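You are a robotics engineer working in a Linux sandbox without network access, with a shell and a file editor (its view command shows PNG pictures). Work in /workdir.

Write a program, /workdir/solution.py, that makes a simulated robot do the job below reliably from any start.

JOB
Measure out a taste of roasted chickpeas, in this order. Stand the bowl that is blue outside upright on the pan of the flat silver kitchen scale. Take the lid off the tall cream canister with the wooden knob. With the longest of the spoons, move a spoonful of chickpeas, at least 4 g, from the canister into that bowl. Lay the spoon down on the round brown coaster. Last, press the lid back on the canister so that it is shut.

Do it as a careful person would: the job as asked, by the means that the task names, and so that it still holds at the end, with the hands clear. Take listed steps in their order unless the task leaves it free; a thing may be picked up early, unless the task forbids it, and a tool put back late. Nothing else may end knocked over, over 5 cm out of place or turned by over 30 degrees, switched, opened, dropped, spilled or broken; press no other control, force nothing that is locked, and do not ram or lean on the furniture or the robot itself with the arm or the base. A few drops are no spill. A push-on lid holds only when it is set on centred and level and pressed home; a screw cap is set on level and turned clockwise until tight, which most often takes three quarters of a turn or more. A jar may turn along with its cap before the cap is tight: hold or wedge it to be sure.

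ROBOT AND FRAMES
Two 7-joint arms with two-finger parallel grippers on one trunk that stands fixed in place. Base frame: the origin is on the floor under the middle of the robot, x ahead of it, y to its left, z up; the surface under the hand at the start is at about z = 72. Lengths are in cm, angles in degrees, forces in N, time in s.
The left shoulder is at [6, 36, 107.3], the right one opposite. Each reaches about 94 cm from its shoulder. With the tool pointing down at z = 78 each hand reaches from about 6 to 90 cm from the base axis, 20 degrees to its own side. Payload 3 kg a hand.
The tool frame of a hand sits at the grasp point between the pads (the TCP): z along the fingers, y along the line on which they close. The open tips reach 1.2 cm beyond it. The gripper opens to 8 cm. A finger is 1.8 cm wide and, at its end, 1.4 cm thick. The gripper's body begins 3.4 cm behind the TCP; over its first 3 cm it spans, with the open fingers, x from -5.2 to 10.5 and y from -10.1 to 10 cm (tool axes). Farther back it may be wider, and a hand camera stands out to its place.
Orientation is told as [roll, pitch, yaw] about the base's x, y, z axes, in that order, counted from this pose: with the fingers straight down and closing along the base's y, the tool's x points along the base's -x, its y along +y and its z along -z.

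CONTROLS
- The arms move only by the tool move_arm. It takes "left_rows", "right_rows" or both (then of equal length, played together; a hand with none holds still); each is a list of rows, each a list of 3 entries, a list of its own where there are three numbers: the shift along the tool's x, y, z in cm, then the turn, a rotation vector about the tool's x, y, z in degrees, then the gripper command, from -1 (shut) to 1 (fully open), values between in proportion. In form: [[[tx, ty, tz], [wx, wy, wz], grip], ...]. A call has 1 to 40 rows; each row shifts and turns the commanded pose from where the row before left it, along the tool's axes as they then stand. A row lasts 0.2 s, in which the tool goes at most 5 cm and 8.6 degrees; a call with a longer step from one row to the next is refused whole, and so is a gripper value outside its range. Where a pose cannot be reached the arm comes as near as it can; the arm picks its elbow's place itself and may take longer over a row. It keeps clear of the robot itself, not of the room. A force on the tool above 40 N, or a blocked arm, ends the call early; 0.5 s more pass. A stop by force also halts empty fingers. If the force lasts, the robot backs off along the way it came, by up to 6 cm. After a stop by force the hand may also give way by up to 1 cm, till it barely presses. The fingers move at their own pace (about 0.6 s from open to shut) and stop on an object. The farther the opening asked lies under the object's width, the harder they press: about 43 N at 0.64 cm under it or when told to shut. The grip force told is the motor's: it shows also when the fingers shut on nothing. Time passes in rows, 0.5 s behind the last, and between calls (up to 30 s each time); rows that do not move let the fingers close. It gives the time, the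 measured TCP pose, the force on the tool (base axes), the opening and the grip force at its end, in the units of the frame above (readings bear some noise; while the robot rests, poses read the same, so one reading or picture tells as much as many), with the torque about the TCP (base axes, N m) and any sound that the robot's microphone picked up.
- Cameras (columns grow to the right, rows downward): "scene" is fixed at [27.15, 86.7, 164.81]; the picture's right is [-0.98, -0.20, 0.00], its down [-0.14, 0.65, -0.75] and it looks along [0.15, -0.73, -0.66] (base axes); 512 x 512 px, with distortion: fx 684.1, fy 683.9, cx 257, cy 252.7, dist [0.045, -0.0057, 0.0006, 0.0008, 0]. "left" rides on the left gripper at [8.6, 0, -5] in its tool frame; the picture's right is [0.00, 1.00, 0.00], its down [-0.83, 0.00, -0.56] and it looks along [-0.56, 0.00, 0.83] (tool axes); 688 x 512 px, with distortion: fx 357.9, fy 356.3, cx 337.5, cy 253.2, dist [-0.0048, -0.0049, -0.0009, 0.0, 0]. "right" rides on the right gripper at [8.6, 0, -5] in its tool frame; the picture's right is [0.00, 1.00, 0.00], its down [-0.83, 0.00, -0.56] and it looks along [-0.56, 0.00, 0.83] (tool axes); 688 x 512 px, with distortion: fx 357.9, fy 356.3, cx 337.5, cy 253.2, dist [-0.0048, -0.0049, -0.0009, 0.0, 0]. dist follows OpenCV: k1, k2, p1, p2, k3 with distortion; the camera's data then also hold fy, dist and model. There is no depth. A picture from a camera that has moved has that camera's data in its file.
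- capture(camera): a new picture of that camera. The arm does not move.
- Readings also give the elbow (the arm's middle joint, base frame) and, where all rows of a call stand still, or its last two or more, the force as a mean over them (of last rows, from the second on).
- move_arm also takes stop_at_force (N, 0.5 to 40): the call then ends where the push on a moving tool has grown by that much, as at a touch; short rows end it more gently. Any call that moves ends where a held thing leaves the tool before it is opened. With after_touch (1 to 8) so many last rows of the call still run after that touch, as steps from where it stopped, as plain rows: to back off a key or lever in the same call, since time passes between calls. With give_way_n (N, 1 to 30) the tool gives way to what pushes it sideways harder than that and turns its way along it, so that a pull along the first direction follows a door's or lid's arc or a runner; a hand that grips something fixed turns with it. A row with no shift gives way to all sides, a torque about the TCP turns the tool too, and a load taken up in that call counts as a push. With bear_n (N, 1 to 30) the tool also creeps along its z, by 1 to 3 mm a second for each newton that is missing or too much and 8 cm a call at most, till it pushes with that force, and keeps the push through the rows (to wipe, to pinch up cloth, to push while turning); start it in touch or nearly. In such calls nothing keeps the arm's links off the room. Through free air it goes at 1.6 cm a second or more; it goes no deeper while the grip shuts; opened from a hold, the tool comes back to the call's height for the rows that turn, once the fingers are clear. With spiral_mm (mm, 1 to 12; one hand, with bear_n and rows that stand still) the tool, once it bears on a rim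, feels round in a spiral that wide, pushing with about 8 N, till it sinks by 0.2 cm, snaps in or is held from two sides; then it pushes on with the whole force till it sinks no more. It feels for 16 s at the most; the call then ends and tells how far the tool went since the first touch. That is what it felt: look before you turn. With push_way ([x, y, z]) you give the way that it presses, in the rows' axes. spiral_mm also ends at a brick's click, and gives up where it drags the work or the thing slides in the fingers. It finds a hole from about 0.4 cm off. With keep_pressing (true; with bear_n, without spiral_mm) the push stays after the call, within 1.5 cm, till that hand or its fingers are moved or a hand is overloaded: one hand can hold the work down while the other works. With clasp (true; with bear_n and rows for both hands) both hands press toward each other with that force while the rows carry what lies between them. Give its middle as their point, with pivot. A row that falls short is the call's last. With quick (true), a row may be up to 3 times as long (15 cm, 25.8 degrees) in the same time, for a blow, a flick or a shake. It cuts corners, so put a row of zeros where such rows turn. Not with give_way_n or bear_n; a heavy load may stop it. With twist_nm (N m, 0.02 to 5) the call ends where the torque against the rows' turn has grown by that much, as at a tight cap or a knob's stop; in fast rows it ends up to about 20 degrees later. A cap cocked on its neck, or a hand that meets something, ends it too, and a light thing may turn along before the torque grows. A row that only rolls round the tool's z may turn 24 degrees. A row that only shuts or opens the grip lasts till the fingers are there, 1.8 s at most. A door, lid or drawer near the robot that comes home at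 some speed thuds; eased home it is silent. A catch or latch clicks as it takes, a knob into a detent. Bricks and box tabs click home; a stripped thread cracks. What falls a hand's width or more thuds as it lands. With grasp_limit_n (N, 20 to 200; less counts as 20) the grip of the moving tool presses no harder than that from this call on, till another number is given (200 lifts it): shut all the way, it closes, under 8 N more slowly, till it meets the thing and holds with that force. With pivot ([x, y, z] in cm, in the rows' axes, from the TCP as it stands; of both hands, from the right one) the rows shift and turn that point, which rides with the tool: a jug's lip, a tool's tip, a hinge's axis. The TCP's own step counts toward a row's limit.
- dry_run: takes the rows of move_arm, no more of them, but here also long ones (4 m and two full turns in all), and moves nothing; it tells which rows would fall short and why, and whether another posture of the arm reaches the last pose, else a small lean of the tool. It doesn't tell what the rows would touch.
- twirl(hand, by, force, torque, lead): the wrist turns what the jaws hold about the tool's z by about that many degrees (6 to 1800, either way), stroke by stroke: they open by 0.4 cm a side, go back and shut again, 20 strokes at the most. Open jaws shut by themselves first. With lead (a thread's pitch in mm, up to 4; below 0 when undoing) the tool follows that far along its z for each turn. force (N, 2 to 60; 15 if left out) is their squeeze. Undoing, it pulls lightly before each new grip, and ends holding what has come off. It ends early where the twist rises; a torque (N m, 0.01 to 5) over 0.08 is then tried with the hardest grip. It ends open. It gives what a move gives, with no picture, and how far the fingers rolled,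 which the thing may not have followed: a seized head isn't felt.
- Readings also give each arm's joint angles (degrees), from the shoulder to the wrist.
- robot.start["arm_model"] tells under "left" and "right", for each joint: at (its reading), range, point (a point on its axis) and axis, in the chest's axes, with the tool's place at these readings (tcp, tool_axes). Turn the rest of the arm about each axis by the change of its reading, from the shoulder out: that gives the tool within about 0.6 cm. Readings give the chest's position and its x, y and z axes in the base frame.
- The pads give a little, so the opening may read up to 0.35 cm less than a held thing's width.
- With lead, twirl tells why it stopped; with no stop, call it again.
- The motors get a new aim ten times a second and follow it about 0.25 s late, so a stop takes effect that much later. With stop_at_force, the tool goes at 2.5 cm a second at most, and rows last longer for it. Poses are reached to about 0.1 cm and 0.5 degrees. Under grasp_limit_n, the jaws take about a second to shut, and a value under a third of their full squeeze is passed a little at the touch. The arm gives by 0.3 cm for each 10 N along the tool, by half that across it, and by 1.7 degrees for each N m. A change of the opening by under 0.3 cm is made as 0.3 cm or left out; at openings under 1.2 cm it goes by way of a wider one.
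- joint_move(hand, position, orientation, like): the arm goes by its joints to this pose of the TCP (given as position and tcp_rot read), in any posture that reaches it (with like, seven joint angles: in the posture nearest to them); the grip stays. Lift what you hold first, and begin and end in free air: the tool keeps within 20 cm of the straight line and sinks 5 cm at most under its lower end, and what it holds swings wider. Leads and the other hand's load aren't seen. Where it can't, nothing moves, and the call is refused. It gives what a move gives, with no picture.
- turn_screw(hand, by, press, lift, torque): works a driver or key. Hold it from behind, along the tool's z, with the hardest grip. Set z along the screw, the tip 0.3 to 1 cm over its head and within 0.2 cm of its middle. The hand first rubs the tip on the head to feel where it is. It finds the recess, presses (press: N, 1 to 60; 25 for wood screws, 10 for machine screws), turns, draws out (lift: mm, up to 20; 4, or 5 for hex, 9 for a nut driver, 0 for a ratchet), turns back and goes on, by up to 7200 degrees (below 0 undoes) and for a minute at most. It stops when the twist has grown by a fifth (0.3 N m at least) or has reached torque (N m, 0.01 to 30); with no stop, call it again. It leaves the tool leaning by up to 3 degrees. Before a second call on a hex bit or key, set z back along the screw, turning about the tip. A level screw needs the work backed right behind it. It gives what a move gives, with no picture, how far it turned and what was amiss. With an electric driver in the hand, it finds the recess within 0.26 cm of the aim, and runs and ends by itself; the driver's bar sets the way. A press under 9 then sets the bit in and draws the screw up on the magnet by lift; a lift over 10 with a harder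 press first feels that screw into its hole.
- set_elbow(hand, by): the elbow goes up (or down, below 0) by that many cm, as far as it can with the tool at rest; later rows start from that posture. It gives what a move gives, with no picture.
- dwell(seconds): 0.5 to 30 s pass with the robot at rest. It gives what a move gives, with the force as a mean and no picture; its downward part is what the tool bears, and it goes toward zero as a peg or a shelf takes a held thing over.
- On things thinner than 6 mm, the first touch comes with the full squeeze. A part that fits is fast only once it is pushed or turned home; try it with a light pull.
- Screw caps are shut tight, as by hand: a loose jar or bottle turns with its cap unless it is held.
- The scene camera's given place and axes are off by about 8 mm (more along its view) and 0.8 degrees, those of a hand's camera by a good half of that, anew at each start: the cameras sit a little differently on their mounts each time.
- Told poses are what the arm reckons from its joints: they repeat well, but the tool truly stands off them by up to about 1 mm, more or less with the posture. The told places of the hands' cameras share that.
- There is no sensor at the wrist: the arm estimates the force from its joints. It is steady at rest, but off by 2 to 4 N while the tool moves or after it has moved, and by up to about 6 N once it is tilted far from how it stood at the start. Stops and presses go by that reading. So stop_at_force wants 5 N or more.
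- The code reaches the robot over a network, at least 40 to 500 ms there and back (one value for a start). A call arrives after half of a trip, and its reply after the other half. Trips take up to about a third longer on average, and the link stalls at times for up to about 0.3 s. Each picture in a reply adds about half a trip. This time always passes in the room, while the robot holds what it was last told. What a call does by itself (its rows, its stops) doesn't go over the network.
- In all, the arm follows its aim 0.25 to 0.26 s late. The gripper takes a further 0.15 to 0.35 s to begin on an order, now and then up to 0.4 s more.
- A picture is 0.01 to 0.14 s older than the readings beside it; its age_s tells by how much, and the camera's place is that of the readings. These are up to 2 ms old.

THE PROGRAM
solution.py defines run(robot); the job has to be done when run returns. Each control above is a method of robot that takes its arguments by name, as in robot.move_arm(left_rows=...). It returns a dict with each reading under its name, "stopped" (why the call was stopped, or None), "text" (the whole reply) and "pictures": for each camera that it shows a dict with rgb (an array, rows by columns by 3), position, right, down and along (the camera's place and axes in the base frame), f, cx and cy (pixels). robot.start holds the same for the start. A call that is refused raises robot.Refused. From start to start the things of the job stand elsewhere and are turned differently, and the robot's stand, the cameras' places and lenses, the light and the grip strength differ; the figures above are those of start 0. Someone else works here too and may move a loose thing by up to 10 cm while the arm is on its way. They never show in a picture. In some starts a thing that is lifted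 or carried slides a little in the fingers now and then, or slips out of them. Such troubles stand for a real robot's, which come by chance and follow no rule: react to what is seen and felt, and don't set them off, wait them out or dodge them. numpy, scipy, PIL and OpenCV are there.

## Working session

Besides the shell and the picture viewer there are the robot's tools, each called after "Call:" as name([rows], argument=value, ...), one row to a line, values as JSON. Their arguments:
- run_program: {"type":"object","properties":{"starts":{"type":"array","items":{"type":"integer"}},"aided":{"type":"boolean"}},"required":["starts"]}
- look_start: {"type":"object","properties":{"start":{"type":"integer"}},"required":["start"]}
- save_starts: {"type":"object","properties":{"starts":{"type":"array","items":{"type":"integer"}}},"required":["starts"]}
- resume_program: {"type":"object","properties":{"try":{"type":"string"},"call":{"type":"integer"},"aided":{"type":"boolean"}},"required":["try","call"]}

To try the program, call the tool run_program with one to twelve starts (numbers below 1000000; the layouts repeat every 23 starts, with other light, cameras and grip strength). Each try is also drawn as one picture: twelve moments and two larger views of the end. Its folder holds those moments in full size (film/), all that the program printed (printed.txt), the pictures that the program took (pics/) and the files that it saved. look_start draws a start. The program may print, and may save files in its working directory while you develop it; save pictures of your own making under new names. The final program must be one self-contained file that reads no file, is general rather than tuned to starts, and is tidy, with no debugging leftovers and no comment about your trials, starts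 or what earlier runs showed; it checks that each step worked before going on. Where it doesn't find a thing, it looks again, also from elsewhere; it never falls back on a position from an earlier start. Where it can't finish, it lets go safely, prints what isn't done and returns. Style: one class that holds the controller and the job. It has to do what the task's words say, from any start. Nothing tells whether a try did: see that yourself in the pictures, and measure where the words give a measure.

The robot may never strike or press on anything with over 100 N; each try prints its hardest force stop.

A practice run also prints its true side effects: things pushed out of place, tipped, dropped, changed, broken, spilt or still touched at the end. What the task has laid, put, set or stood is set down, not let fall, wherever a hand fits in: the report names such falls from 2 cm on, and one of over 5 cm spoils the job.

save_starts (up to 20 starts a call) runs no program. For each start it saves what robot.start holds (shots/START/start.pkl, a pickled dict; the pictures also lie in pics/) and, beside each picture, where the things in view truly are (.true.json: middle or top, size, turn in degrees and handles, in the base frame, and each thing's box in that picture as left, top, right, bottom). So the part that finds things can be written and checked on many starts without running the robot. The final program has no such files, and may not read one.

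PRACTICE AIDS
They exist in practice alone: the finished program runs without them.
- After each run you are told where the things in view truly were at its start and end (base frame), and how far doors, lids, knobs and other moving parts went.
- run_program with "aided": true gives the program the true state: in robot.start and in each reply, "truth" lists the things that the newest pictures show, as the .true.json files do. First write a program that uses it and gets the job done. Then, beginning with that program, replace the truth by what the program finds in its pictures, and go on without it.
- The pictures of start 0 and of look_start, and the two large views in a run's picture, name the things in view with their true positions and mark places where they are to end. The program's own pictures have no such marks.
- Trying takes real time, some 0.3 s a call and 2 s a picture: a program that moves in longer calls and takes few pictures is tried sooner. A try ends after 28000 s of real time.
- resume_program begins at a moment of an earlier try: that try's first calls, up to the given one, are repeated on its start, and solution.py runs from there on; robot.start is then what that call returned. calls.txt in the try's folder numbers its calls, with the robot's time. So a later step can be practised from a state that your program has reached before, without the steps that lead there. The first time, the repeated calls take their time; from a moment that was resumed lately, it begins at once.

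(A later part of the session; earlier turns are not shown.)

```bash
cd /workdir && cat src/e_job.py
```

```text
    def fill_depth(self, view):
        """How far under the canister's rim its plain wall gives way to chickpeas."""
        canister, depths = self.things["canister"], np.arange(2.0, 9.0, 0.1)
        wall = np.array([lathe((5.1, CANISTER_HEIGHT - depth)) for depth in depths])
        eye = place(inv(canister), view["camera"][:3, 3])
        mouth = eye + (wall - eye) * (eye[2] - CANISTER_HEIGHT) / (eye[2] - wall[..., 2:])
        seen = np.hypot(mouth[..., 0], mouth[..., 1]) < 4.4
        red = view["log"][..., 0]
        grain = np.abs(cv2.GaussianBlur(red, (0, 0), 1.0) - cv2.GaussianBlur(red, (0, 0), 2.0))
        rough = (self.sample(grain, self.project(view, place(canister, wall))) * seen).sum(1) / (seen.sum(1) + 1e-6)
        return depths[np.argmax(rough > (rough.min() + np.percentile(rough, 75)) / 2)]

    def read_display(self, view):
        """The three digits that the scale shows, or NaN if they aren't clear."""
        x, y = np.mgrid[21:-21:-1, 49:-22:-1] / 16
        pixels = self.project(view, place(self.things["scale"] @ DISPLAY, np.dstack([x, y, 0 * x])))
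        ink = -self.sample(np.float32(view["picture"]["rgb"]).mean(2), pixels)
        match = np.array([cv2.matchTemplate(ink, digit, cv2.TM_CCOEFF_NORMED) for digit in DIGITS])
        match = np.array(np.split(match, 3, axis=2))
        row, column = np.unravel_index(match.max(1).sum(0).argmax(), match.shape[2:])
        match = match[..., row, column]
        return float(match.argmax(1) @ (100, 10, 1)) if match.max(1).min() > 0.8 else np.nan

    def look(self, name, askew=False):
        """Update a thing's pose from a new picture; gives the picture, or None if the thing isn't seen."""
        view, known = self.snap(self.hand), self.things[name]
        askew = (askew or tilt(known) > 3) and name != "spoon"
        freedom = FREEDOM[name] + (ASKEW if askew else ROLLED if name == "spoon" else UPWARD)
        finds = [(known, *self.fit(view, name, known, freedom))]
        if finds[0][2] < 0.7:
            for foot in {TABLE, TABLE + PAN[2, 3], self.ground(name, known)}:
                guesses = [guess for _, guess in self.candidates(view, name, foot)
                           if apart(guess, known) < 25 and self.ground(name, guess) == foot]
                finds += [(guess, *self.fit(view, name, guess, freedom)) for guess in guesses]
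        guess, pose, support, edges = max(finds, key=lambda find: find[2] * min(len(find[3]), 100))
        if support < (0.45 if guess is known else 0.6) or len(edges) < 36:
            return None
        if name == "spoon":
            pose = levelled(pose, guess[2, 3])
        elif not askew:
            pose[2, 3] = guess[2, 3]
        elif tilt(pose) < 6:
            foot = self.ground(name, pose)
            pose = levelled(pose, foot if abs(pose[2, 3] - foot) < 0.7 else pose[2, 3])
        if name == "lid" and self.lid_is_on() and pose[2, 3] == TABLE + LID_SEAT:
            self.things["canister"] = shift(*pose[:2, 3], TABLE)
        self.things[name] = pose
        return view

    def lookouts(self, point, heights):
        """Bring the camera over a point, to another side of it at each turn of the loop."""
        cost = np.zeros(len(HEADINGS))
        for height in heights:
            poses = shift(*point) @ HEADINGS @ shift(4, 6, height) @ turn(y=-20) @ turn(z=180) @ DOWN @ inv(CAMERA)
            best = self.roomiest(poses[:, None], cost=cost)
            cost += np.roll(0.5 * np.abs(np.linspace(-1, 1, len(cost))), best)
            self.travel(poses[best], *self.pace())
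            yield

    def inspect(self, name, heights=(28, 32, 36), askew=False):
        """Look at a thing from above, from one side after another till it is seen; gives the picture."""
        for _ in self.lookouts(place(self.things[name], (0, 0, SOLID[name][3])), heights):
            view = self.look(name, askew)
            if view:
                return view
        raise RuntimeError(f"the {name} is not to be seen")

    def find(self, name, askew=False):
        """Look for a thing from here and, if need be, from other places."""
        return self.look(name, askew) or self.inspect(name, askew=askew)

    def search(self, name):
        """Look for a thing that has got away from the fingers, beginning with the surface under it."""
        pose = self.things[name]
        self.things[name] = levelled(pose, self.ground(name, pose))
        self.find(name, askew=True)

    def weigh(self):
        """The grams that the scale shows, or NaN if its display can't be read from any side."""
        for _ in self.lookouts(place(self.things["scale"] @ DISPLAY, (-4, 0, 0)), (26, 24, 28)):
            view = self.look("scale")
            grams = self.read_display(view) if view else np.nan
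            if not np.isnan(grams):
                return grams
        return np.nan

    def survey(self):
        """Find all things with both cameras, calibrate these, and map the clutter."""
        views, self.things = [], {}
        for lap in range(3):
            for x, y, z, yaw, pitch in SURVEY:
                goals = {hand: self.stance(hand, x - 5 * lap, y + 5 * lap, z + 3 * lap, yaw, pitch) for hand in HANDS}
                self.play({hand: self.route(hand, [goals[hand]], far=True) for hand in HANDS})
                views += [self.snap(hand) for hand in HANDS]
            self.identify(views)
            if len(self.things) == len(SHAPES):
                break
        else:
            raise RuntimeError("not found: " + ", ".join(set(SHAPES) - set(self.things)))
        self.calibrate(views)
        self.map_clutter(views)
        points = np.vstack([place(pose, BODY[name]) for name, pose in self.things.items()])
        points = points[points[:, 2] < TABLE + 2, :2]
        self.table_box = points.min(0), points.max(0)

    # ------------------------------------------------------------------ handling

    def take(self, name, plan):
        """Grasp a thing with the hand and grip that `plan` gives, and follow it if it is moved."""
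        for _ in range(4):
            hand, grip = plan()
            self.use(hand)
            self.opening[hand] = GAP[name]
            planned = self.things[name]
            self.travel(shift(z=HOVER) @ self.things[name] @ grip)
            self.find(name)
            if alike(planned, self.things[name], 1.5, 25) and self.descend(name, grip) and self.grasp(name):
                return
        raise RuntimeError(f"the {name} could not be grasped")

    def lower(self, goal, beyond):
        """Go down to a pose, and a little beyond it, till a touch; gives the height that is left over the pose.

        The force reading is noisy, so a touch that comes too early counts only if it comes twice.
        """
        short = self.tool()[2, 3] - goal[2, 3]
        for _ in range(2):
            self.move([shift(z=short - 0.4) @ goal, shift(z=-beyond) @ goal], 0.25, stop_at_force=6)
            short = self.tool()[2, 3] - goal[2, 3]
            if short < 0.4:
                break
        return short

    def descend(self, name, grip):
        """Lower the open fingers round a thing; False if it has gone or something is in the way."""
        goal = self.things[name] @ grip
        self.travel(shift(z=HOVER - 3) @ goal)
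        there = self.move([shift(z=3) @ goal], 0.5, stop_at_force=GUARD_N) and self.look(name)
        if there and alike(goal, self.things[name] @ grip, 0.8, 5):
            short = self.lower(self.things[name] @ grip, 0.5 * (name == "spoon"))
            if name == "spoon" and short < 2.2:
                self.things[name] = shift(z=max(short, 0)) @ self.things[name]
                self.rise(0.15)
                return True
            if short < 0.4:
                return True
        self.rise(HOVER - 3)
        self.find(name)
        return False

    def grasp(self, name):
        """Shut the fingers and note how the thing lies in them; False if they don't have it."""
        self.set_jaws(0.0)
        narrowest, widest = GRIP_WIDTH[name]
        if narrowest < self.reading[self.hand + "_gripper_width"] < widest:
            view, known = self.snap(self.hand), self.things[name]
            pose, support, _ = self.fit(view, name, known, FREEDOM[name] + UPWARD)
            if support > 0.4:
                pose[2, 3] = known[2, 3]
                self.held, self.in_hand = name, inv(self.tool()) @ pose
                self.hold_bias = inv(self.fit_held(view, self.in_hand, SLIDE[name])[0]) @ self.in_hand
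                return True
        self.set_jaws(GAP[name])
        self.rise(HOVER)
        self.search(name)
        return False

    def fit_held(self, view, in_hand, freedom):
        """Refine the held thing's pose in the tool's frame; gives it with its support in the picture."""
        pose, support, _ = self.fit(view, self.held, self.tool() @ in_hand, freedom, 0.5, inv(in_hand) @ PINCH)
        return inv(self.tool()) @ pose, support

    def check_hold(self):
        """See whether the held thing has swung or slid in the fingers, and allow for that."""
        view, slide = self.snap(self.hand), np.array(SLIDE[self.held])
        expected = self.in_hand @ inv(self.hold_bias)
        best = max(0.5, self.fit_held(view, expected, 0.01 * slide)[1] + 0.06)
        for x, y in SWINGS[self.held]:
            pose, support = self.fit_held(view, swing(x, y) @ expected, slide)
            if support - abs(y) / 500 > best:
                best, self.in_hand = support - abs(y) / 500, pose @ self.hold_bias
        self.things[self.held] = self.tool() @ self.in_hand

    def holding(self, pose):
        """The tool pose that brings the held thing to a pose."""
        return pose @ inv(self.in_hand)

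    def pace(self):
        """Step, turn and pivot for carrying what is held."""
        if self.laden:
            return 1.0, 3.0, place(self.in_hand, (6.4, 0, 1.4))
        if self.held:
            return 1.3 if self.held == "bowl" else 2.2, 5.5, self.in_hand[:3, 3]
        return ()

    def carry(self, pose, ignore=()):
        self.travel(self.holding(pose), *self.pace(), ignore=ignore)

    def best_heading(self, target, path=np.eye(4)[None], ignore=()):
        """The turn about a target's axis at which the held thing is best led along a path there."""
        return target @ HEADINGS[self.roomiest(self.holding(target @ HEADINGS[:, None] @ path), ignore)]

    def hover(self, base, aim, height, ignore=()):
        """Carry the held thing over the pose that `aim` gives on the thing `base`, and follow that if it is moved."""
        for _ in range(4):
            planned, pose = self.things[base], aim()
            self.carry(shift(z=height) @ pose, ignore)
            self.check_hold()
            self.find(base)
            if alike(planned, self.things[base], 1.0, 10):
                pose = self.things[base] @ inv(planned) @ pose
                self.carry(shift(z=height) @ pose, ignore)
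                return pose
        raise RuntimeError(f"the {base} does not stay in its place")

    def release(self):
        name, self.held = self.held, None
        self.set_jaws(GAP[name])
        self.go([shift(z=3) @ self.tool(), shift(z=HOVER) @ self.tool()], 1.5)

    def set_down(self, pose):
        """Lower the held thing from just above a pose till it rests there, and let go."""
        name, goal = self.held, self.holding(pose)
        beyond = 1.5
        if name == "spoon":
            # A spoon that droops far is pressed back up by its base, so that the hand stays off the table.
            beyond, goal = 0.0, goal @ swing(0, -max(np.degrees(np.arcsin(goal[2, 0])) - MOST_LEAN, 0))
        if self.lower(goal, beyond) > 1.2:
            raise RuntimeError(f"something is in the way of the {name}")
        self.release()
        self.things[name] = levelled(pose, pose[2, 3])
        self.find(name, askew=True)

    def put_aside(self, next_hand, next_grip, reserved=None):
        pose = self.free_place(next_hand, next_grip, reserved)
        self.carry(shift(z=1.8) @ pose)
        self.check_hold()
        self.set_down(pose)

    # ------------------------------------------------------------------ the job

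    def bowl_is_on_pan(self):
        bowl = self.things["bowl"]
        return alike(bowl, self.things["scale"] @ PAN, 3.0 if self.spoonfuls else 2.2) and tilt(bowl) < 6

    def lid_is_on(self):
        return self.held != "lid" and alike(self.things["lid"], shift(z=LID_SEAT) @ self.things["canister"], 0.8)

    def stand_bowl(self):
        if not self.held and not self.bowl_is_on_pan():
            self.take("bowl", lambda: self.plan_transfer("bowl", RIM_GRIPS, self.pan_place(), "scale"))
            self.rise(3.4, 1.0)
            self.check_hold()
        if self.held:
            self.set_down(self.hover("scale", lambda: self.best_heading(self.pan_place(), ignore=("scale",)), 1.8))
        if not self.spoonfuls:
            self.empty_grams = self.weigh()
        if not self.bowl_is_on_pan():
            raise RuntimeError("the bowl does not stand upright in the middle of the pan")

    def take_lid(self):
        seat = shift(z=LID_SEAT) @ self.things["canister"]
        self.take("lid", lambda: self.plan_transfer("lid", [KNOB_GRIP], seat, "canister"))
        self.rise(2.5, 0.4)
        self.check_hold()

    def open_canister(self):
        if not self.held and self.things["lid"][2, 3] > TABLE + 5:
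            self.take_lid()
            if self.last_sound != "pop" and not self.look("canister"):
                self.set_down(levelled(self.things["lid"], TABLE + LID_SEAT))
                raise RuntimeError("the lid did not come off")
        if self.held:
            self.put_aside(self.hand, inv(self.in_hand), self.spoon_space())
        self.fill = self.fill_depth(self.inspect("canister", (21, 26, 31)))

    def take_spoon(self, scooping):
        """Get the spoon into a hand that can do what is left, by way of the table if need be."""
        grips = SCOOP_GRIPS if scooping else np.vstack([SCOOP_GRIPS, CARRY_GRIPS[::2]])

        def plan():
            hand, grip, self.good_grip = self.plan_spoon(grips, scooping)
            return (hand, grip) if self.good_grip else self.any_spoon_grip()

        for _ in range(3):
            if self.held:
                self.put_aside(*self.plan_spoon(grips, scooping)[:2])
            self.take("spoon", plan)
            self.rise(3.0, 1.0)
            self.check_hold()
            if self.good_grip:
                return
        raise RuntimeError("the spoon's handle is blocked")

    def lead_spoon(self, poses, step, spin, **options):
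        return self.move(self.holding(poses), step, spin, place(self.in_hand, SPOON_TIP[:3, 3]), **options)

    def scoop(self):
        path = scoop_path(self.fill + DIG + 0.4 * self.spoonfuls)
        level = self.hover(
            "canister", lambda: self.best_heading(self.things["canister"], path, ("canister",)) @ path[-1], 0.5)
        path = level @ inv(path[-1]) @ path
        entered = self.lead_spoon(path[:1], 1.0, 6.0) and self.lead_spoon(path[1:2], 0.5, 3.0, stop_at_force=GUARD_N)
        if entered:
            self.lead_spoon(path[2:5], 0.4, 3.0, stop_at_force=10)
        if not entered or not self.lead_spoon(path[5:], 0.4, 3.0, stop_at_force=10):
            self.rise(self.fill + DIG + 3, 1.0)
            raise RuntimeError("the spoon met something in the canister")
        self.laden = True
        self.check_hold()
        self.lead_spoon(path[-1:], 0.5, 3.0)

    def pour(self):
        level = self.hover("bowl", lambda: self.best_heading(self.things["bowl"], POUR) @ POUR[0], 3.0)
        path = level @ inv(POUR[0]) @ POUR
        poured = self.lead_spoon(path, 0.6, 4.0, stop_at_force=GUARD_N)
        if poured:
            self.lead_spoon(np.array([shift(z=0.8) @ path[-1], path[-1]] * 2), 1.0, 4.0)
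        self.stay(3)
        self.rise(7.0)
        self.laden, self.grams = False, None
        self.spoonfuls += 1
        if not poured:
            raise RuntimeError("the spoon met something in the bowl")

    def enough_served(self):
        """Whether the scale shows enough; if it can't be read, a second spoonful makes sure."""
        if self.grams is None:
            self.grams = self.weigh() - self.empty_grams
        return self.spoonfuls > 1 if np.isnan(self.grams) else self.grams >= WANTED_GRAMS

    def serve(self):
        while not self.enough_served():
            if self.spoonfuls >= MOST_SPOONFULS:
                raise RuntimeError(f"only {self.grams:.0f} g are in the bowl")
            if not (self.held and self.good_grip):
                self.take_spoon(True)
            if not self.laden:
                self.scoop()
            self.pour()

    def spoon_is_on_coaster(self):
        points = place(inv(self.things["coaster"]) @ self.things["spoon"], [(0, 0, 0), (6.4, 0, 0)])
        return not self.held and np.linalg.norm(points, axis=1).max() < 4.7

    def rest_spoon(self):
        rest = SPOON_REST[None]
        if not self.spoon_is_on_coaster():
            if not self.held or self.spoon_room(self.hand, inv(self.in_hand)[None], "coaster", rest) < LEAST_ROOM:
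                self.take_spoon(False)
            self.set_down(self.hover(
                "coaster", lambda: self.best_heading(self.things["coaster"], rest, ("coaster",)) @ SPOON_REST, 3.0))
        self.find("coaster")
        if not self.spoon_is_on_coaster():
            raise RuntimeError("the spoon does not lie on the coaster")

    def shut_canister(self):
        if not self.held:
            self.take_lid()
        seat = self.hover("canister", lambda: self.best_heading(shift(z=LID_SEAT) @ self.things["canister"],
                                                                ignore=("canister",)), 4.5)
        self.last_sound = None
        self.move([shift(z=3) @ self.holding(seat), shift(z=-0.6) @ self.holding(seat)], 0.25, stop_at_force=8)
        if self.things["lid"][2, 3] > seat[2, 3] + 0.6:
            self.stay(5, bear_n=12, spiral_mm=7)
        if self.last_sound != "snap":
            self.stay(8, bear_n=30)
        self.release()
        self.find("lid", askew=True)
        if self.last_sound != "snap" or not self.lid_is_on():
            raise RuntimeError("the lid has not snapped shut")

    def withdraw(self):
        """Set down what is still held and take the hand away."""
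        if self.held:
            self.put_aside(self.hand, inv(self.in_hand))
        if self.clutter is not None:
            self.park()

    def recover(self, trouble):
        """Get the hand clear after a mishap, and see where a thing that slipped out has come to lie."""
        if "out of reach" in trouble and not self.laden and self.held != "bowl":
            self.unwind()
        elif self.held:
            self.rise(2.0, 1.0)
        elif self.tool()[2, 3] < TABLE + 22 or self.lost:
            if self.lost == "bowl" and self.reading[self.hand + "_gripper_width"] > 0.2:
                sink = max(self.things["bowl"][2, 3] - TABLE - 2.4, 0.1)
                self.move([shift(z=-sink) @ self.tool()], 0.4, stop_at_force=5)
            self.set_jaws(max(self.opening[self.hand], GAP["spoon"]))
            self.rise(8.0, 1.5)
        if self.lost:
            self.search(self.lost)
            self.lost = None

    def attempt(self, step):
        """Do a step, and again after a mishap; False if it fails each time."""
        trouble = ""
        for _ in range(6):
            try:
                if trouble:
                    self.recover(trouble)
                step()
                return True
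            except (RuntimeError, self.robot.Refused) as error:
                trouble = f"Trouble: {error}."
                print(trouble)
        return False

    def run(self):
        steps = [(self.survey, "find the things"), (self.stand_bowl, "stand the bowl on the scale"),
                 (self.open_canister, "take the lid off"), (self.serve, "spoon the chickpeas into the bowl"),
                 (self.rest_spoon, "lay the spoon on the coaster"), (self.stand_bowl, "leave the bowl on the scale"),
                 (self.shut_canister, "press the lid on"), (self.withdraw, "take the hand away")]
        while steps and self.attempt(steps[0][0]):
            steps.pop(0)
        if steps:
            self.attempt(self.withdraw)
            print("Not done: " + ", ".join(words for _, words in steps[:-1] or steps) + ".")
        elif np.isnan(self.grams):
            print("Done, but the weight of the chickpeas could not be read.")
        else:
            print(f"Done, with {self.grams:.0f} g of chickpeas in the bowl.")


def run(robot):
    TasteJob(robot).run()
```

```bash
cd /workdir && cat src/d_vision.py && cat dev/debug.py && cat dev/sim.py dev/stress.py dev/lg.sh dev/t7.py dev/vt.py
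```

```text
    # ------------------------------------------------------------------ seeing

    def snap(self, hand):
        """A new picture with its camera data and a mask of the fingers."""
        picture = self.robot.capture(camera=hand)["pictures"][hand]
        told = np.eye(4)
        told[:3] = np.column_stack([picture[key] for key in ("right", "down", "along", "position")])
        told[:3, :3] = Rotation.from_matrix(told[:3, :3]).as_matrix()
        rgb = np.asarray(picture["rgb"], np.float32)
        view = {"hand": hand, "told": told, "camera": told @ self.mount_error[hand], "picture": picture,
                "log": np.log(cv2.GaussianBlur(rgb, (0, 0), 0.7) + 20), "hidden": np.zeros(rgb.shape[:2], np.uint8)}
        half = self.reading[hand + "_gripper_width"] / 2
        for side in (-1, 1):
            self.hide(view, view["hidden"], place(self.tool(hand), (FINGER + (0, half, 0)) * (1, side, 1)))
        return view

    @staticmethod
    def project(view, points, camera=None):
        local = place(inv(view["camera"] if camera is None else camera), points)
        lens = view["picture"]
        depth = np.maximum(local[..., 2], 0.5)
        x, y = local[..., 0] / depth, local[..., 1] / depth
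        k1, k2, p1, p2, k3 = lens["dist"]
        r2 = np.minimum(x * x + y * y, 2.0)
        gain = 1 + r2 * (k1 + r2 * (k2 + r2 * k3))
        return np.stack([lens["cx"] + lens["f"] * (x * gain + 2 * p1 * x * y + p2 * (r2 + 2 * x * x)),
                         lens["cy"] + lens["fy"] * (y * gain + 2 * p2 * x * y + p1 * (r2 + 2 * y * y))], -1)

    def hide(self, view, mask, points):
        hull = cv2.convexHull(np.round(self.project(view, points)).astype(np.int32))
        cv2.fillConvexPoly(mask, hull, 1)
        cv2.polylines(mask, [hull], True, 1, 7)

    def screened(self, view, name, top):
        """Mask of the fingers and of the things that may hide a thing whose top is at this height."""
        mask = view["hidden"].copy()
        for other, pose in self.things.items():
            if name not in (other, self.held) and (other == self.held or pose[2, 3] + SOLID[other][3] > top + 1):
                for part in SHAPES[other]:
                    self.hide(view, mask, place(pose, part[0]))
        return mask

    @staticmethod
    def sample(image, pixels, outside=0.0):
        pixels = pixels.astype(np.float32)
        return cv2.remap(image, pixels[..., 0], pixels[..., 1], cv2.INTER_LINEAR,
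                         borderMode=cv2.BORDER_CONSTANT, borderValue=(outside,) * 4)

    @staticmethod
    def trace(flat, points, spacing):
        """Evenly spaced points on the hull of a flattened body, with outward normals."""
        corners = cv2.convexHull(flat.astype(np.float32), returnPoints=False)[:, 0]
        corners = np.append(corners, corners[0])
        sides = np.diff(flat[corners], axis=0)
        lengths = np.linalg.norm(sides, axis=1) + 1e-9
        ends = np.cumsum(lengths)
        count = int(np.clip(ends[-1] / spacing, 24, 160))
        at = (np.arange(count) + 0.5) * ends[-1] / count
        side = np.searchsorted(ends, at)
        back = ((ends[side] - at) / lengths[side])[:, None]
        traced = points[corners[side]] * back + points[corners[side + 1]] * (1 - back)
        return traced, sides[side, ::-1] * (1, -1) / lengths[side, None], flat[corners].astype(np.float32)

    def outline(self, flatten, name, spacing):
        """For each part of a thing, the points and normals of its visible outline."""
        parts = SHAPES[name]
        traced = [self.trace(flatten(part[0]), part[0], spacing) for part in parts]
        result = []
        for index, (points, normals, _) in enumerate(traced):
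            keep = np.ones(len(points), bool)
            if parts[index][3]:
                probes = flatten(points) + 0.3 * spacing * normals
                for other in traced[:index] + traced[index + 1:]:
                    keep &= [cv2.pointPolygonTest(other[2], tuple(map(float, p)), False) < 0 for p in probes]
            result.append((points[keep], normals[keep]))
        return result

    def edges(self, view, name, pose, reach, hidden):
        """Search up to `reach` cm across a thing's outline for edges in the picture."""
        px_per_cm = view["picture"]["f"] / np.linalg.norm(pose[:3, 3] - view["camera"][:3, 3])
        span = int(np.clip(reach * px_per_cm, 3, 45))
        steps = np.arange(-span - 1, span + 2)
        found = []
        outline = self.outline(lambda points: self.project(view, place(pose, points)), name, 4.0)
        for index, (points, normals) in enumerate(outline):
            contrast = SHAPES[name][index][1]
            pixels = self.project(view, place(pose, points))
            seen = np.zeros(0, bool)
            if len(points):
                seen = self.sample(hidden, pixels[:, None] + normals[:, None] * [[-3], [3]], 1).max(1) == 0
            if not seen.any():
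                continue
            points, normals, pixels = points[seen], normals[seen], pixels[seen]
            line = pixels[:, None] + steps[:, None] * normals[:, None]
            aside = normals[:, None, ::-1] * (1, -1)
            colours = sum(self.sample(view["log"], line + k * aside, np.nan) for k in (-1.5, 0, 1.5)) / 3
            drop, sharp = (np.nan_to_num((c[:, :-2] - c[:, 2:]) @ contrast) for c in (colours, np.exp(colours)))
            if contrast is MIRROR:
                drop, sharp = np.maximum(drop, -0.6 * drop), np.maximum(sharp, -0.6 * sharp)
            inner = steps[2:-2]
            peak = (drop[:, 1:-1] >= drop[:, :-2]) & (drop[:, 1:-1] > drop[:, 2:])
            merit = peak * drop[:, 1:-1] * np.exp(-0.7 * (inner / span) ** 2)
            near = np.abs(inner - inner[merit.argmax(1), None]) <= 2
            rows, best = np.arange(len(points)), (near * sharp[:, 1:-1]).argmax(1)
            a, b, c = (sharp[rows, best + k] for k in range(3))
            offset = inner[best] + np.clip(0.5 * (c - a) / np.maximum(2 * b - a - c, 1e-6), -1, 1)
            found.append(np.c_[points, normals, pixels + offset[:, None] * normals,
                               merit.max(1) > 0.07, np.full(len(points), index)])
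        return np.vstack(found) if found else np.zeros((0, 9))

    def misfit(self, view, pose, edges, camera=None):
        pixels = self.project(view, place(pose, edges[:, :3]), camera)
        return ((pixels - edges[:, 5:7]) * edges[:, 3:5]).sum(1)

    def fit(self, view, name, start, freedom, reach=0.8, pivot=np.eye(4)):
        """Refine a pose on the picture's edges.

        `freedom` tells how far each of the six coordinates of the frame `pivot` on the thing may be
        off. Gives the pose, the share of the visible outline that lies on edges, and those edges.
        """
        basis = np.diag(freedom)[:, np.nonzero(freedom)[0]]
        hidden = self.screened(view, name, start[2, 3] + SOLID[name][3])
        px_per_cm = view["picture"]["f"] / np.linalg.norm(start[:3, 3] - view["camera"][:3, 3])

        def moved(x):
            return start @ pivot @ nudge(basis @ x) @ inv(pivot)

        x = np.zeros(basis.shape[1])
        for span in (reach, reach / 2, 0.2, 0.2):
            edges = self.edges(view, name, moved(x), span, hidden)
            strong = edges[edges[:, 7] > 0]
            if len(strong) < 20:
                return start, 0.0, strong
            width = max(0.6, 0.2 * span * px_per_cm)
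            for _ in range(4):
                error = self.misfit(view, moved(x), strong)
                slope = np.column_stack([self.misfit(view, moved(x + step), strong) - error
                                         for step in 1e-3 * np.eye(len(x))]) / 1e-3
                weighted = slope.T / (1 + (error / width) ** 2)
                x = x - np.linalg.solve(weighted @ slope + 4 * np.eye(len(x)), weighted @ error + 4 * x)
        agree = (edges[:, 7] > 0) & (np.abs(self.misfit(view, moved(x), edges)) < max(1.2, 0.13 * px_per_cm))
        parts = [agree[edges[:, 8] == index] for index in range(len(SHAPES[name]))]
        shares = [part.mean() for part in parts if len(part) >= 20] or [0.0]
        return moved(x), float(min(agree.mean(), np.mean(shares))), edges[agree]

    @staticmethod
    def floor_grid(cell, z):
        x, y = np.meshgrid(np.arange(AREA[0], AREA[1], cell), np.arange(AREA[2], AREA[3], cell), indexing="ij")
        return np.dstack([x, y, np.full_like(x, z)])

    def edge_maps(self, view, contrast, z, cell):
        """How well the picture, laid on a level plane, shows an edge in each of 16 directions."""
        pixels = self.project(view, self.floor_grid(cell, z))
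        flat = self.sample(cv2.GaussianBlur(view["log"] @ np.float32(contrast), (0, 0), 0.7), pixels)
        seen = cv2.erode(1 - self.sample(view["hidden"], pixels, 1), np.ones((5, 5), np.uint8))
        dx, dy = (-cv2.Sobel(flat, cv2.CV_32F, axis, 1 - axis) / 4 for axis in (0, 1))
        size = np.hypot(dx, dy) + 1e-6
        strength = seen * size ** 2 / (size ** 2 + 0.15 ** 2)
        maps = []
        for angle in np.arange(16) * np.pi / 8:
            along = (np.float32(np.cos(angle)) * dx + np.float32(np.sin(angle)) * dy) / size
            along = np.maximum(along, -0.85 * along if contrast is MIRROR else 0)
            maps.append(cv2.dilate(strength * along ** 4, np.ones((3, 3), np.uint8)))
        return maps

    def candidates(self, view, name, foot):
        """Likely poses of a thing that stands at height `foot`, from a search of the whole picture."""
        cell, pad = 0.25, 60
        layers = []
        for part, (points, normals) in zip(SHAPES[name], self.outline(lambda p: p[:, :2], name, 0.6)):
            if part[2] is not None:
                maps = [np.pad(m, pad) for m in self.edge_maps(view, part[1], foot + part[2], cell)]
                every = 1 + len(points) // 48
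                layers.append((maps, points[::every], np.degrees(np.arctan2(*normals[::every, ::-1].T))))
        rows, cols = np.array(layers[0][0][0].shape) - 2 * pad
        best, best_yaw = np.zeros((2, rows, cols), np.float32)
        for yaw in range(0, 360, 3) if FREEDOM[name][5] else [0]:
            score = np.ones((rows, cols), np.float32)
            for maps, points, angles in layers:
                total = np.zeros_like(score)
                offsets = np.round(place(turn(z=yaw), points)[:, :2] / cell).astype(int) + pad
                for (i, j), way in zip(offsets, np.round((angles + yaw) / 22.5).astype(int) % 16):
                    total += maps[way][i:i + rows, j:j + cols]
                score *= total / len(points)
            best_yaw[score > best] = yaw
            best = np.maximum(best, score)
        best = cv2.GaussianBlur(best, (0, 0), 0.7) ** (1 / len(layers))
        poses = []
        while len(poses) < 3 and best.max() > 0.25:
            i, j = np.unravel_index(best.argmax(), best.shape)
            pose = shift(AREA[0] + i * cell, AREA[2] + j * cell, foot) @ turn(z=best_yaw[i, j])
            poses.append((float(best[i, j]), pose))
            best[max(i - 12, 0):i + 13, max(j - 12, 0):j + 13] = 0
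        return poses

    def identify(self, views):
        """Place each thing where the pictures agree best that it stands."""
        for name in ("bowl", "scale", "coaster", "spoon", "lid"):
            foot = TABLE + LID_SEAT * (name == "lid")
            finds = [find for view in views for find in self.candidates(view, name, foot)]
            merits = [sum(score ** 4 for score, other in finds if alike(pose, other, 3.0, 20.0)) for _, pose in finds]
            if max(merits, default=0) > 0.1:
                leader = finds[np.argmax(merits)][1]
                self.things[name] = max((find for find in finds if alike(leader, find[1], 3.0, 20.0)),
                                        key=lambda find: find[0])[1]
        if "lid" in self.things:
            self.things["canister"] = self.things["lid"] @ shift(z=-LID_SEAT)

    def calibrate(self, views):
        """Correct both cameras' mounts, and the things' poses, so that all pictures agree."""
        names = [name for name in self.things if name != "canister"]
        spread = np.concatenate([(0.4, 0.4, 0.4, 0.3, 0.3, 0.3)] * 2 + [FREEDOM[name] for name in names])
        start, x = [np.eye(4), np.eye(4)] + [self.things[name] for name in names], np.zeros((spread > 0).sum())

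        def poses(x):
            deltas = np.zeros(len(spread))
            deltas[spread > 0] = x * spread[spread > 0]
            return dict(zip([*HANDS, *names], (p @ nudge(d) for p, d in zip(start, deltas.reshape(-1, 6)))))

        def errors(x):
            now = poses(x)
            return np.concatenate([self.misfit(view, now[name], edges, view["told"] @ now[view["hand"]])
                                   for view, name, edges in seen] + [3 * x])

        for reach in (2.0, 0.8):
            seen = []
            for view, name in itertools.product(views, names):
                _, support, edges = self.fit(view, name, self.things[name], FREEDOM[name] + reach * UPWARD, reach)
                if support > 0.5:
                    seen.append((view, name, edges))
            x = optimize.least_squares(errors, x, loss="soft_l1", f_scale=reach, max_nfev=12).x
            found = poses(x)
            self.mount_error = {hand: found.pop(hand) for hand in HANDS}
            self.things.update(found, canister=found["lid"] @ shift(z=-LID_SEAT))
            for view in views:
                view["camera"] = view["told"] @ self.mount_error[view["hand"]]

    @staticmethod
    def covered(view):
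        """Where a picture shows something other than the dark, plain table."""
        colour = cv2.GaussianBlur(view["log"], (0, 0), 1.5)
        colour -= np.median(colour[view["hidden"] == 0], axis=0)
        mask = (colour.mean(2) > 0.7) | (np.abs(colour[..., 0] - colour[..., 1]) > 0.1)
        labels, _ = ndimage.label(1 - cv2.morphologyEx(np.uint8(mask), cv2.MORPH_CLOSE, np.ones((13, 13), np.uint8)))
        return np.uint8(labels != np.bincount(labels[labels > 0]).argmax())

    def map_clutter(self, views):
        """Distance to whatever else stands around: the space through which no picture sees bare table."""
        cells = np.stack([self.floor_grid(CELL, TABLE + (k + 0.5) * CELL) for k in range(20)], 2)
        filled, empty = np.zeros((2, *cells.shape[:3]), int)
        for view in views:
            known = view["hidden"].copy()
            for name, pose in self.things.items():
                self.hide(view, known, place(pose, BODY[name]))
            pixels = self.project(view, cells).reshape(len(cells), -1, 2)
            seen, covered = (self.sample(mask, pixels).reshape(filled.shape) for mask in (1 - known, self.covered(view)))
            filled += seen & covered
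            empty += seen & (1 - covered)
        labels, _ = ndimage.label((filled > 1) & (empty == 0))
        standing = np.isin(labels, labels[:, :, :2]) & (labels > 0)
        for level in range(1, cells.shape[2]):
            standing[..., level] |= standing[..., level - 1] & (empty[..., level] == 0)
        standing[0, 0, 0] = True
        standing = np.pad(standing, ((0, 0), (0, 0), (0, 8)))
        self.clutter = CELL * (ndimage.distance_transform_edt(~standing) - ndimage.distance_transform_edt(standing))


# ---- development harness (not part of the final program)
import pickle, time, traceback, json
NAMES={'bowl':'rinsing bowl','scale':'kitchen scale','coaster':'coaster','canister':'chickpea canister','lid':'lid','spoon':'spoon'}
class Spy:
    def __init__(s, robot): s.r=robot; s.start=robot.start; s.Refused=robot.Refused; s.truth={}; s.calls=0; s.fresh={}
    def __getattr__(s, name):
        def call(**kw):
            d=getattr(s.r,name)(**kw); s.calls+=1; s.last=d
            if d.get('truth') is not None and d.get('pictures'):
                s.fresh={t['name']:t for t in d['truth']}; s.truth.update(s.fresh)
            return d
        return call
class Debug(TasteJob):
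    def __init__(s, robot):
        super().__init__(Spy(robot)); s.log=open('log.txt','w'); s.n=0; s.notes=[]
    def say(s,*a): print(f"[{s.robot.calls} {s.reading['clock']:.0f}s]",*a,file=s.log,flush=True)
    def err(s,name):
        t=s.robot.fresh.get(NAMES[name])
        if not t: return ''
        c=place(s.things[name],(0,0,{'bowl':3.4,'scale':.9,'coaster':.3,'canister':6.75,'lid':2.2,'spoon':.9}[name]))
        return f"err={(c-t['centre']).round(2).tolist()} tilt={tilt(s.things[name]):.0f}/{t.get('tilt')}"+(f" yaw={wrap(heading(s.things[name])-t['yaw']):.0f}" if name=='spoon' else '')
    def snap(s,hand):
        v=super().snap(hand); s.n+=1; p=v['picture']
        pickle.dump({'pic':p,'truth':list(s.robot.fresh.values()),'read':{k:x for k,x in s.reading.items() if k not in('pictures','text','truth')},'things':dict(s.things),'held':s.held,'in_hand':s.in_hand,'bias':s.hold_bias,'mount':s.mount_error,'hand':hand},open(f'p{s.n:02d}.pkl','wb'))
        return v
    def send(s,paths,**o):
        try: super().send(paths,**o)
        finally:
            h=list(paths)[0]; r=s.reading; d=inv(paths[h][-1])@s.tool(h)
            s.say(' mv',h[0],len(paths[h]),o or '',r[h+'_position'],f"d={np.linalg.norm(d[:3,3]):.2f}/{np.linalg.norm(rotvec(d)):.1f}",'F',r[h+'_wrist_force'],'w',r[h+'_gripper_width'],'q',np.round(r[h+'_joint angles']).astype(int).tolist(),f"tw={s.posture(h,s.tool(h)).twist:.0f}",r.get('heard') or '',(r['stopped'] or '').replace('stopped in ','')[:70])
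    def fit(s,view,name,*a,**k):
        r=super().fit(view,name,*a,**k); s.fits.append(f'{r[1]:.2f}/{len(r[2])}'); return r
    fits=[]
    def look(s,name,*a,**k):
        s.fits=[]; old=s.things[name]; r=super().look(name,*a,**k)
        s.say('look',f'p{s.n:02d}',name,r is not None,s.fits,f'moved={apart(old,s.things[name]):.2f}',s.err(name))
        if apart(old,s.things[name])>1.5: s.notes.append(f'{name} moved {apart(old,s.things[name]):.0f}@{s.robot.calls}')
        return r
    def grasp(s,name):
        s.fits=[]; r=super().grasp(name); s.say('grasp',f'p{s.n:02d}',name,r,s.fits,s.err(name),'in_hand',s.in_hand[:3,3].round(2),'bias',s.hold_bias[:3,3].round(2),rotvec(s.hold_bias).round(1)); return r
    def check_hold(s):
        s.fits=[]; old=s.in_hand; name=s.held; r=super().check_hold(); d=s.in_hand@inv(old)
        s.say('hold',f'p{s.n:02d}',name,[s.fits[0],max(s.fits[1:])],d[:3,3].round(2),rotvec(d).round(1),s.err(name)); return r
    def in_reach(s,path):
        r=super().in_reach(path)
        if not r: s.say('NOREACH',path[0][:3,3].round(0),attitude(path[0]).round(0),s.robot.last.get('text')[:200])
        return r
    def fill_depth(s,view):
        r=super().fill_depth(view); s.say('fill',f'p{s.n:02d}',round(r,1)); s.notes.append(f'fill {r:.1f}'); return r
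    def read_display(s,view):
        r=super().read_display(view); s.say('display',f'p{s.n:02d}',r); s.notes.append(r); return r
    def recover(s,t):
        s.say('RECOVER',traceback.format_stack()[-2][:0]); return super().recover(t)
    def attempt(s,step):
        s.say('STEP',step.__name__)
        def wrapped():
            try: step()
            except Exception as e: s.say('ERROR',e,[f'{f.name}:{f.lineno}' for f in traceback.extract_tb(e.__traceback__)][1:]); raise
        r=super().attempt(wrapped)
        if step.__name__=='survey':
            s.say(' '.join(f"{n}{(p[:2,3]-s.robot.truth[NAMES[n]]['centre'][:2]).round(2)}" for n,p in s.things.items() if NAMES[n] in s.robot.truth))
            pickle.dump((s.things,s.clutter,s.table_box,s.mount_error),open('survey.pkl','wb'))
        return r
def run(robot):
    job=Debug(robot)
    try: job.run()
    except Exception as e:
        job.say(traceback.format_exc()); print('CRASH',repr(e)[:150])
    print(job.notes)
# kinematic mock: plans every layout with true poses, reports margins
from vt import *
K=pickle.load(open('clutter.pkl','rb'))
SC={s:tuple(np.round(tpose(truth(s),'scale')[:2,3])) for s in range(23)}
def clutter(s):
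    o=min(K,key=lambda o:np.abs(np.subtract(SC[o],SC[s])).sum()); d=np.round(np.subtract(SC[s],SC[o])/CELL).astype(int)
    return ndimage.shift(K[o],(*d,0),order=0,mode='nearest')
class Mock(TasteJob):
    def __init__(s,n):
        super().__init__(Fake(n)); T=truth(n); s.things={k:tpose(T,k) for k in NAMES}; s.clutter=clutter(n); s.out=[]; s.rows=0; s.reading=dict(s.reading)
        s.tools={h:s.stance(h,*SURVEY[-1]) for h in HANDS}; s.worst=9
        p=np.vstack([place(q,BODY[k]) for k,q in s.things.items()]); p=p[p[:,2]<74,:2]; s.table_box=p.min(0),p.max(0)
    def tool(s,hand=None): return s.tools[hand or s.hand]
    def send(s,paths,**o):
        for h,p in paths.items():
            for a,b in zip([s.tools[h],*p],p):
                d=inv(a)@b; assert np.linalg.norm(d[:3,3])<5 and np.linalg.norm(rotvec(d))<8.6,(d[:3,3],rotvec(d))
            s.roll=max(getattr(s,'roll',0),np.abs(s.posture(h,np.array(p)).roll).max() if s.laden else 0); s.worst=min(s.worst,s.arm_room(h,np.array(p)).min()); s.tools[h]=p[-1]; s.rows+=len(p)+4
            if s.held in('bowl',): s.high=max(getattr(s,'high',0),max((q@s.in_hand)[2,3] for q in p)-72)
        if s.held: s.things[s.held]=s.tool()@s.in_hand
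        s.last_sound='snap'
    def look(s,*a,**k): return True
    def survey(s): pass
    def in_reach(s,p): return True
    def check_hold(s): pass
    def fill_depth(s,*a): return float(os.environ.get('FILL',5))
    def weigh(s):
        for _ in s.lookouts(place(s.things['scale']@DISPLAY,(-4,0,0)),(26,)): s.g=getattr(s,'g',300)+9; return s.g
    def grasp(s,name):
        s.held=name; s.in_hand=inv(s.tool())@s.things[name]; g=inv(s.in_hand)
        s.out.append(f"{s.hand[0]}:{name}{s.room(s.hand,s.tool()[None],('coaster',))[0]:.1f}"+(f"(s{g[0,3]+9.45:.1f} b{180-tilt(g):.0f})" if name=='spoon' else '')); return True
    def best_heading(s,t,path=np.eye(4)[None],ignore=()):
        r=super().best_heading(t,path,ignore); x=f"h{heading(r):.0f}/{s.room(s.hand,s.holding(r@path),ignore).min():.1f}"
        if s.out[-1]!=x: s.out.append(x)
        return r
    def free_place(s,*a):
        r=super().free_place(*a); s.out.append(f"put({r[0,3]:.0f},{r[1,3]:.0f})c{s.clearance(place(r,BODY[s.held])).min():.1f}"); s.spot=r; return r
    def set_down(s,pose,*a):
        n=s.held; super().set_down(pose,*a); s.things[n]=pose
if __name__=='__main__':
  for n in map(int,sys.argv[1:]) if sys.argv[1:] else range(23):
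    m=Mock(n); t0=time.time()
    try: m.run()
    except RuntimeError as e: m.out.append('FAIL '+str(e))
    print(n,' '.join(m.out),f'| {m.rows/5:.0f}s cpu{time.time()-t0:.0f} arm{m.worst:.1f} hi{m.high:.1f} roll{m.roll:.0f}')
from sim import *
import io,contextlib,collections,traceback
class S(Mock):
    def __init__(s,n,seed):
        super().__init__(n); s.rng=np.random.default_rng(seed); r=s.rng; s.bad=[]; s.fillv=r.uniform(4,5.2)
        s.droop=r.choice([0,0,5,12,20,30]); s.what=r.choice(['spoon','spoon','bowl','canister','coaster','none']); n=s.what
        if n!='none':
            for _ in range(200):
                a,d=r.uniform(0,6.3),r.uniform(4,10); p=shift(d*np.cos(a),d*np.sin(a))@s.things[n]@turn(z=r.uniform(-25,25))
                pts=place(p,BODY[n])
                if s.clearance(pts,(n,'lid') if n=='canister' else (n,)).min()>1.0 and pts[:,0].min()>s.table_box[0][0]-3: break
            else: p=s.things[n]
            s.things[n]=p
            if n=='canister': s.things['lid']=shift(z=LID_SEAT)@p
    def fill_depth(s,*a): return s.fillv
    def check_hold(s):
        if s.held=='spoon' and s.laden and s.droop:
            s.in_hand=swing(0,-s.droop)@s.in_hand; s.things['spoon']=s.tool()@s.in_hand; s.out.append(f'droop{s.droop}'); s.droop=0
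    def send(s,paths,**o):
        for h,p in paths.items():
            P=np.array([s.tools[h],*p]); W=s.posture(h,P); fn=[f.name for f in traceback.extract_stack()]
            st=71.95-np.linalg.norm(W.wrist-SHOULDER[h],axis=-1)
            tag='/'.join(f for f in fn if f in('scoop','pour','take','hover','put_aside','lookouts','park','set_down','descend','rise'))
            if st.min()<-1: s.bad.append(f'reach{st.min():.0f}:{tag}')
            sh=min(np.linalg.norm((q-S)[:,:2],axis=1).min() for q in (W.wrist,P[:,:3,3]-WRIST_BACK*P[:,:3,2]) for S in SHOULDER.values())
            if sh<19: s.bad.append(f'shoulder{sh:.0f}:{tag}')
            j=np.abs(np.diff(W.twist)); k=(j>200)&(W.bend[1:]>15)
            if k.any(): s.bad.append(f'stop:{tag}')
            if 'travel' in fn:
                c=s.hand_room(h,P[1:],('spoon',) if not s.held else (),s.load())
                if c.min()<min(0,c[0]-0.1,c[-1]-0.1): s.bad.append(f'hit{c.min():.1f}:{tag}')
        super().send(paths,**o)
    def unwind(s): pass
if __name__=='__main__':
  cnt=collections.Counter()
  for seed in range(int(sys.argv[1]),int(sys.argv[2])):
    m=S(seed%23,seed); f=io.StringIO()
    with contextlib.redirect_stdout(f): m.run()
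    t=f.getvalue().strip().split('\n'); ok=t[-1].startswith('Done'); cnt[ok]+=1
    if len(t)>1 or m.bad or len(sys.argv)>3: print(seed,seed%23,m.what,sorted(set(t[:-1])),t[-1][:25],sorted(set(m.bad)),' '.join(m.out)[-200:] if not ok or len(sys.argv)>3 else '',flush=True)
  print(cnt)
#!/bin/bash
# lg.sh run_start from to [width]
awk -v a=$2 -v b=$3 '{n=substr($1,2)+0; if(n>=a&&n<=b)print}' /workdir/runs/${1/_/_start}/log.txt | tr -d ",'" | sed -E 's/q \[[-0-9 ]*\] tw=[-0-9]*//; s/\{stop_at_force: ([0-9.]*)\}/S\1/; s/the force on the tool changed.*/FORCE/; s/  +/ /g' | cut -c1-${4:-150}
from vt import *
ims=[]
for a in sys.argv[1:]:
    r,p=a.split(':'); v=V(); view,T=load(v,glob.glob(f'/workdir/runs/{r.replace("_","_start")}/p{int(p):02d}.pkl')[0])
    im=view['picture']['rgb'][...,::-1].copy(); cv2.putText(im,a,(5,15),0,0.5,(0,255,255)); ims.append(im)
mosaic(ims,2,'m0.png')
import sys,time,pickle,json,glob,os
exec(''.join(open(f).read() for f in sorted(glob.glob('/workdir/src/*.py'))))
from geo import truth,start
class Fake:
    def __init__(s,n): s.start=start(n%23)
def V(n=0): return TasteJob(Fake(n))
NAMES={'bowl':'rinsing bowl','scale':'kitchen scale pan','coaster':'coaster','canister':'chickpea canister','lid':'lid','spoon':'spoon'}
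def tpose(T,name):
    t=T[NAMES[name]]
    if name=='scale': return shift(t['top'][0]-1.8,t['top'][1],72)
    return shift(t['centre'][0],t['centre'][1],72 if name in('canister','bowl') and t['centre'][2]-t['size'][2]/2<72.1 else t['centre'][2]-t['size'][2]/2)@turn(z=t['yaw'] if name=='spoon' else 0)
def load(v,f):
    d=pickle.load(open(f,'rb')); p=d['pic']
    h=d.get('hand') or min(HANDS,key=lambda h:np.linalg.norm(np.array(d['read'][h+'_position'])-p['position']))
    v.reading=d['read']; v.robot.capture=lambda camera:{'pictures':{h:p}}; v.hand=h
    if 'things' in d: v.things=dict(d['things']); v.held=d['held']; v.mount_error=d['mount']
    return v.snap(h),{t['name']:t for t in (d['truth'] or [])}
def draw(v,view,items,k=1):
    im=cv2.resize(view['picture']['rgb'][...,::-1],None,fx=k,fy=k,interpolation=cv2.INTER_CUBIC)
    for c in cv2.findContours(view['hidden'],cv2.RETR_LIST,cv2.CHAIN_APPROX_SIMPLE)[0]: cv2.polylines(im,[c*k],True,(255,0,255),1)
    for name,pose in items:
        for pts,_ in v.outline(lambda p:v.project(view,place(pose,p)),name,4.0):
            for u in v.project(view,place(pose,pts)): cv2.circle(im,tuple(np.round((u+0.5)*k-0.5).astype(int)),0 if k<3 else 1,(0,255,0),-1)
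    return im
def crop(v,view,name,pose,size=300):
    u=v.project(view,place(pose,np.vstack([p[0] for p in SHAPES[name]]))); c=(u.min(0)+u.max(0))/2; w=(u.max(0)-u.min(0)).max()*1.12
    k=size/w; M=np.array([[k,0,size/2-k*c[0]],[0,k,size/2-k*c[1]]])
    im=cv2.warpAffine(view['picture']['rgb'][...,::-1].copy(),M,(size,size),flags=cv2.INTER_CUBIC)
    for pts,_ in v.outline(lambda p:v.project(view,place(pose,p)),name,8/k):
        for p in v.project(view,place(pose,pts)): cv2.circle(im,tuple(np.round(M@[*p,1]).astype(int)),0,(0,255,0),-1)
    return im
def mosaic(ims,cols,out):
    ims=ims+[ims[0]*0]*(-len(ims)%cols)
    cv2.imwrite(out,np.vstack([np.hstack(ims[i:i+cols]) for i in range(0,len(ims),cols)]))
```

```bash
cd /workdir && ls runs | tail -30 | tr '\n' ' '; ls -t dev | head -20 | tr '\n' ' '; cat dev/build.sh dev/sub.py; ls runs/014*; dev/lg.sh 015_68 70 100 170
```

```text
010_start50 010_start51 010_start52 010_start53 011_start54 011_start55 011_start56 011_start57 011_start58 011_start59 011_start60 011_start61 012_start57 012_start60 012_start61 012_start62 012_start63 012_start64 012_start65 012_start66 013_start60 014_start60 015_start48 015_start50 015_start60 015_start63 015_start66 015_start67 015_start68 015_start69 t31.py t30.py slips.py m0.png debug.py s1.txt s0.txt stress.py sim.py t29.py t28.py e9.py t27.py t26.py t25.py t24.py e8.py t23.py droop.pkl t22.py #!/bin/bash
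cd /workdir; cat src/*.py > solution.py; [ "$1" = final ] || cat dev/debug.py >> solution.py; python3 -c "import solution"; wc -l solution.py
def sub(p,*pairs):
    p='/workdir/'+p; s=open(p).read()
    for a,b in pairs:
        assert a in s,a
        s=s.replace(a,b)
    open(p,'w').write(s)
def between(p,a,b):
    s=open('/workdir/'+p).read(); i=s.index(a); return s[i:s.index(b,i)]
calls.txt
dry.pkl
film
film.png
pics
printed.txt
solution.py
[71 95s] mv l 7 [59.66 -6.72 103.92] d=0.08/0.2 F [1.4 1.0 -1.3] w 4.64 
[72 95s] look p22 canister True [0.74/163] moved=0.15 err=[0.01 0.1 0.05] tilt=0/0
[72 95s] fill p22 4.3
[72 95s] STEP serve
[73 98s] mv l 9 [42.32 -3.01 86.54] d=0.14/0.2 F [-0.1 0.3 0.5] w 2.64 
[74 98s] look p23 spoon True [0.93/185] moved=0.10 err=[0.1 0.06 0.0] tilt=0/0 yaw=0
[75 99s] mv l 2 [42.12 -3.03 83.55] d=0.13/0.4 F [0.6 0.8 0.3] w 2.64 
[76 102s] mv l 15 S7.0 [42.34 -3.01 76.47] d=0.13/0.1 F [0.7 -0.2 -1.7] w 2.64 
[77 102s] look p24 spoon False [0.00/0 0.58/155 0.24/67 0.34/83] moved=0.00 err=[8.4 -0.04 0.0] tilt=0/17 yaw=14
[78 105s] mv l 4 [42.35 -2.99 86.58] d=0.11/0.1 F [0.6 -0.1 -0.1] w 2.64 
[79 105s] look p25 spoon True [0.00/0 0.90/147 0.20/32 0.15/16] moved=8.31 err=[0.09 -0.13 0.0] tilt=0/17 yaw=-3
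[80 108s] mv l 4 [32.78 -2.34 86.52] d=0.05/0.2 F [0.2 0.1 -0.4] w 2.64 
[81 108s] look p26 spoon True [0.89/176] moved=0.39 err=[-0.08 0.21 0.0] tilt=0/17 yaw=0
[82 109s] mv l 2 [32.85 -2.14 83.51] d=0.04/0.3 F [1.0 -0.6 -0.4] w 2.64 
[83 113s] mv l 14 S7.0 [32.92 -2.13 76.5] d=0.11/0.2 F [1.6 -0.4 0.3] w 2.64 
[84 113s] look p27 spoon True [0.91/253] moved=0.01 err=[-0.09 0.22 0.0] tilt=0/17 yaw=0
[85 116s] mv l 15 S6 [32.86 -2.14 73.48] d=0.45/0.2 F [0.0 1.4 1.1] w 2.64 row 15 (left hand): FORCE
[86 117s] mv l 1 [32.86 -2.11 73.58] d=0.06/0.1 F [-0.5 0.5 0.1] w 2.64 
[87 119s] mv l 3 [32.79 -2.13 73.57] d=0.07/0.5 F [1.8 1.0 0.8] w 0.93 
[88 119s] grasp p28 spoon True [0.94/178 0.84/161] err=[0.11 0.02 0.0] tilt=0/17 yaw=-2 in_hand [3.9 0.15 3.11] bias [ 0.12 -0.03 0.56] [-0.1 -5.5 -0.1]
[89 120s] mv l 4 [32.83 -2.15 76.57] d=0.04/0.1 F [0.3 -0.4 -1.3] w 0.93 
[90 120s] hold p29 spoon [0.85/162 0.92/180] [ 0. -0. -0.] [ 0. -0. -0.] err=[0.41 0.14 -0.01] tilt=0/17 yaw=-0
[92 126s] mv l 20 [55.84 -11.5 88.17] d=0.08/0.5 F [0.8 -0.7 1.7] w 0.93 
[93 126s] hold p30 spoon [0.85/161 0.90/178] [ 0. -0. -0.] [ 0. -0. -0.] err=[0.33 0.01 0.06] tilt=8/18 yaw=-0
[94 126s] look p31 canister True [0.73/112] moved=0.15 err=[0.09 -0.03 0.05] tilt=0/0
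[95 127s] mv l 2 [55.92 -11.62 88.14] d=0.09/0.3 F [-0.7 -1.3 0.0] w 0.93 
[96 130s] mv l 11 [59.05 -9.73 98.99] d=0.09/0.2 F [0.3 1.6 -1.1] w 0.93 
[97 133s] mv l 13 S7.0 [59.22 -9.7 93.14] d=0.08/0.2 F [-0.8 -0.8 -0.2] w 0.93 
[98 137s] mv l 15 S10 [60.5 -8.81 88.66] d=0.11/0.3 F [0.6 0.3 0.3] w 0.93 
[99 143s] mv l 29 S10 [55.91 -11.55 87.74] d=0.05/0.4 F [0.9 0.7 -0.6] w 0.93 
[100 143s] hold p32 spoon [0.92/174 0.91/181] [ 0. -0. -0.] [ 0. -0. -0.] err=[0.4 -0.13 0.23] tilt=8/19 yaw=-1
```

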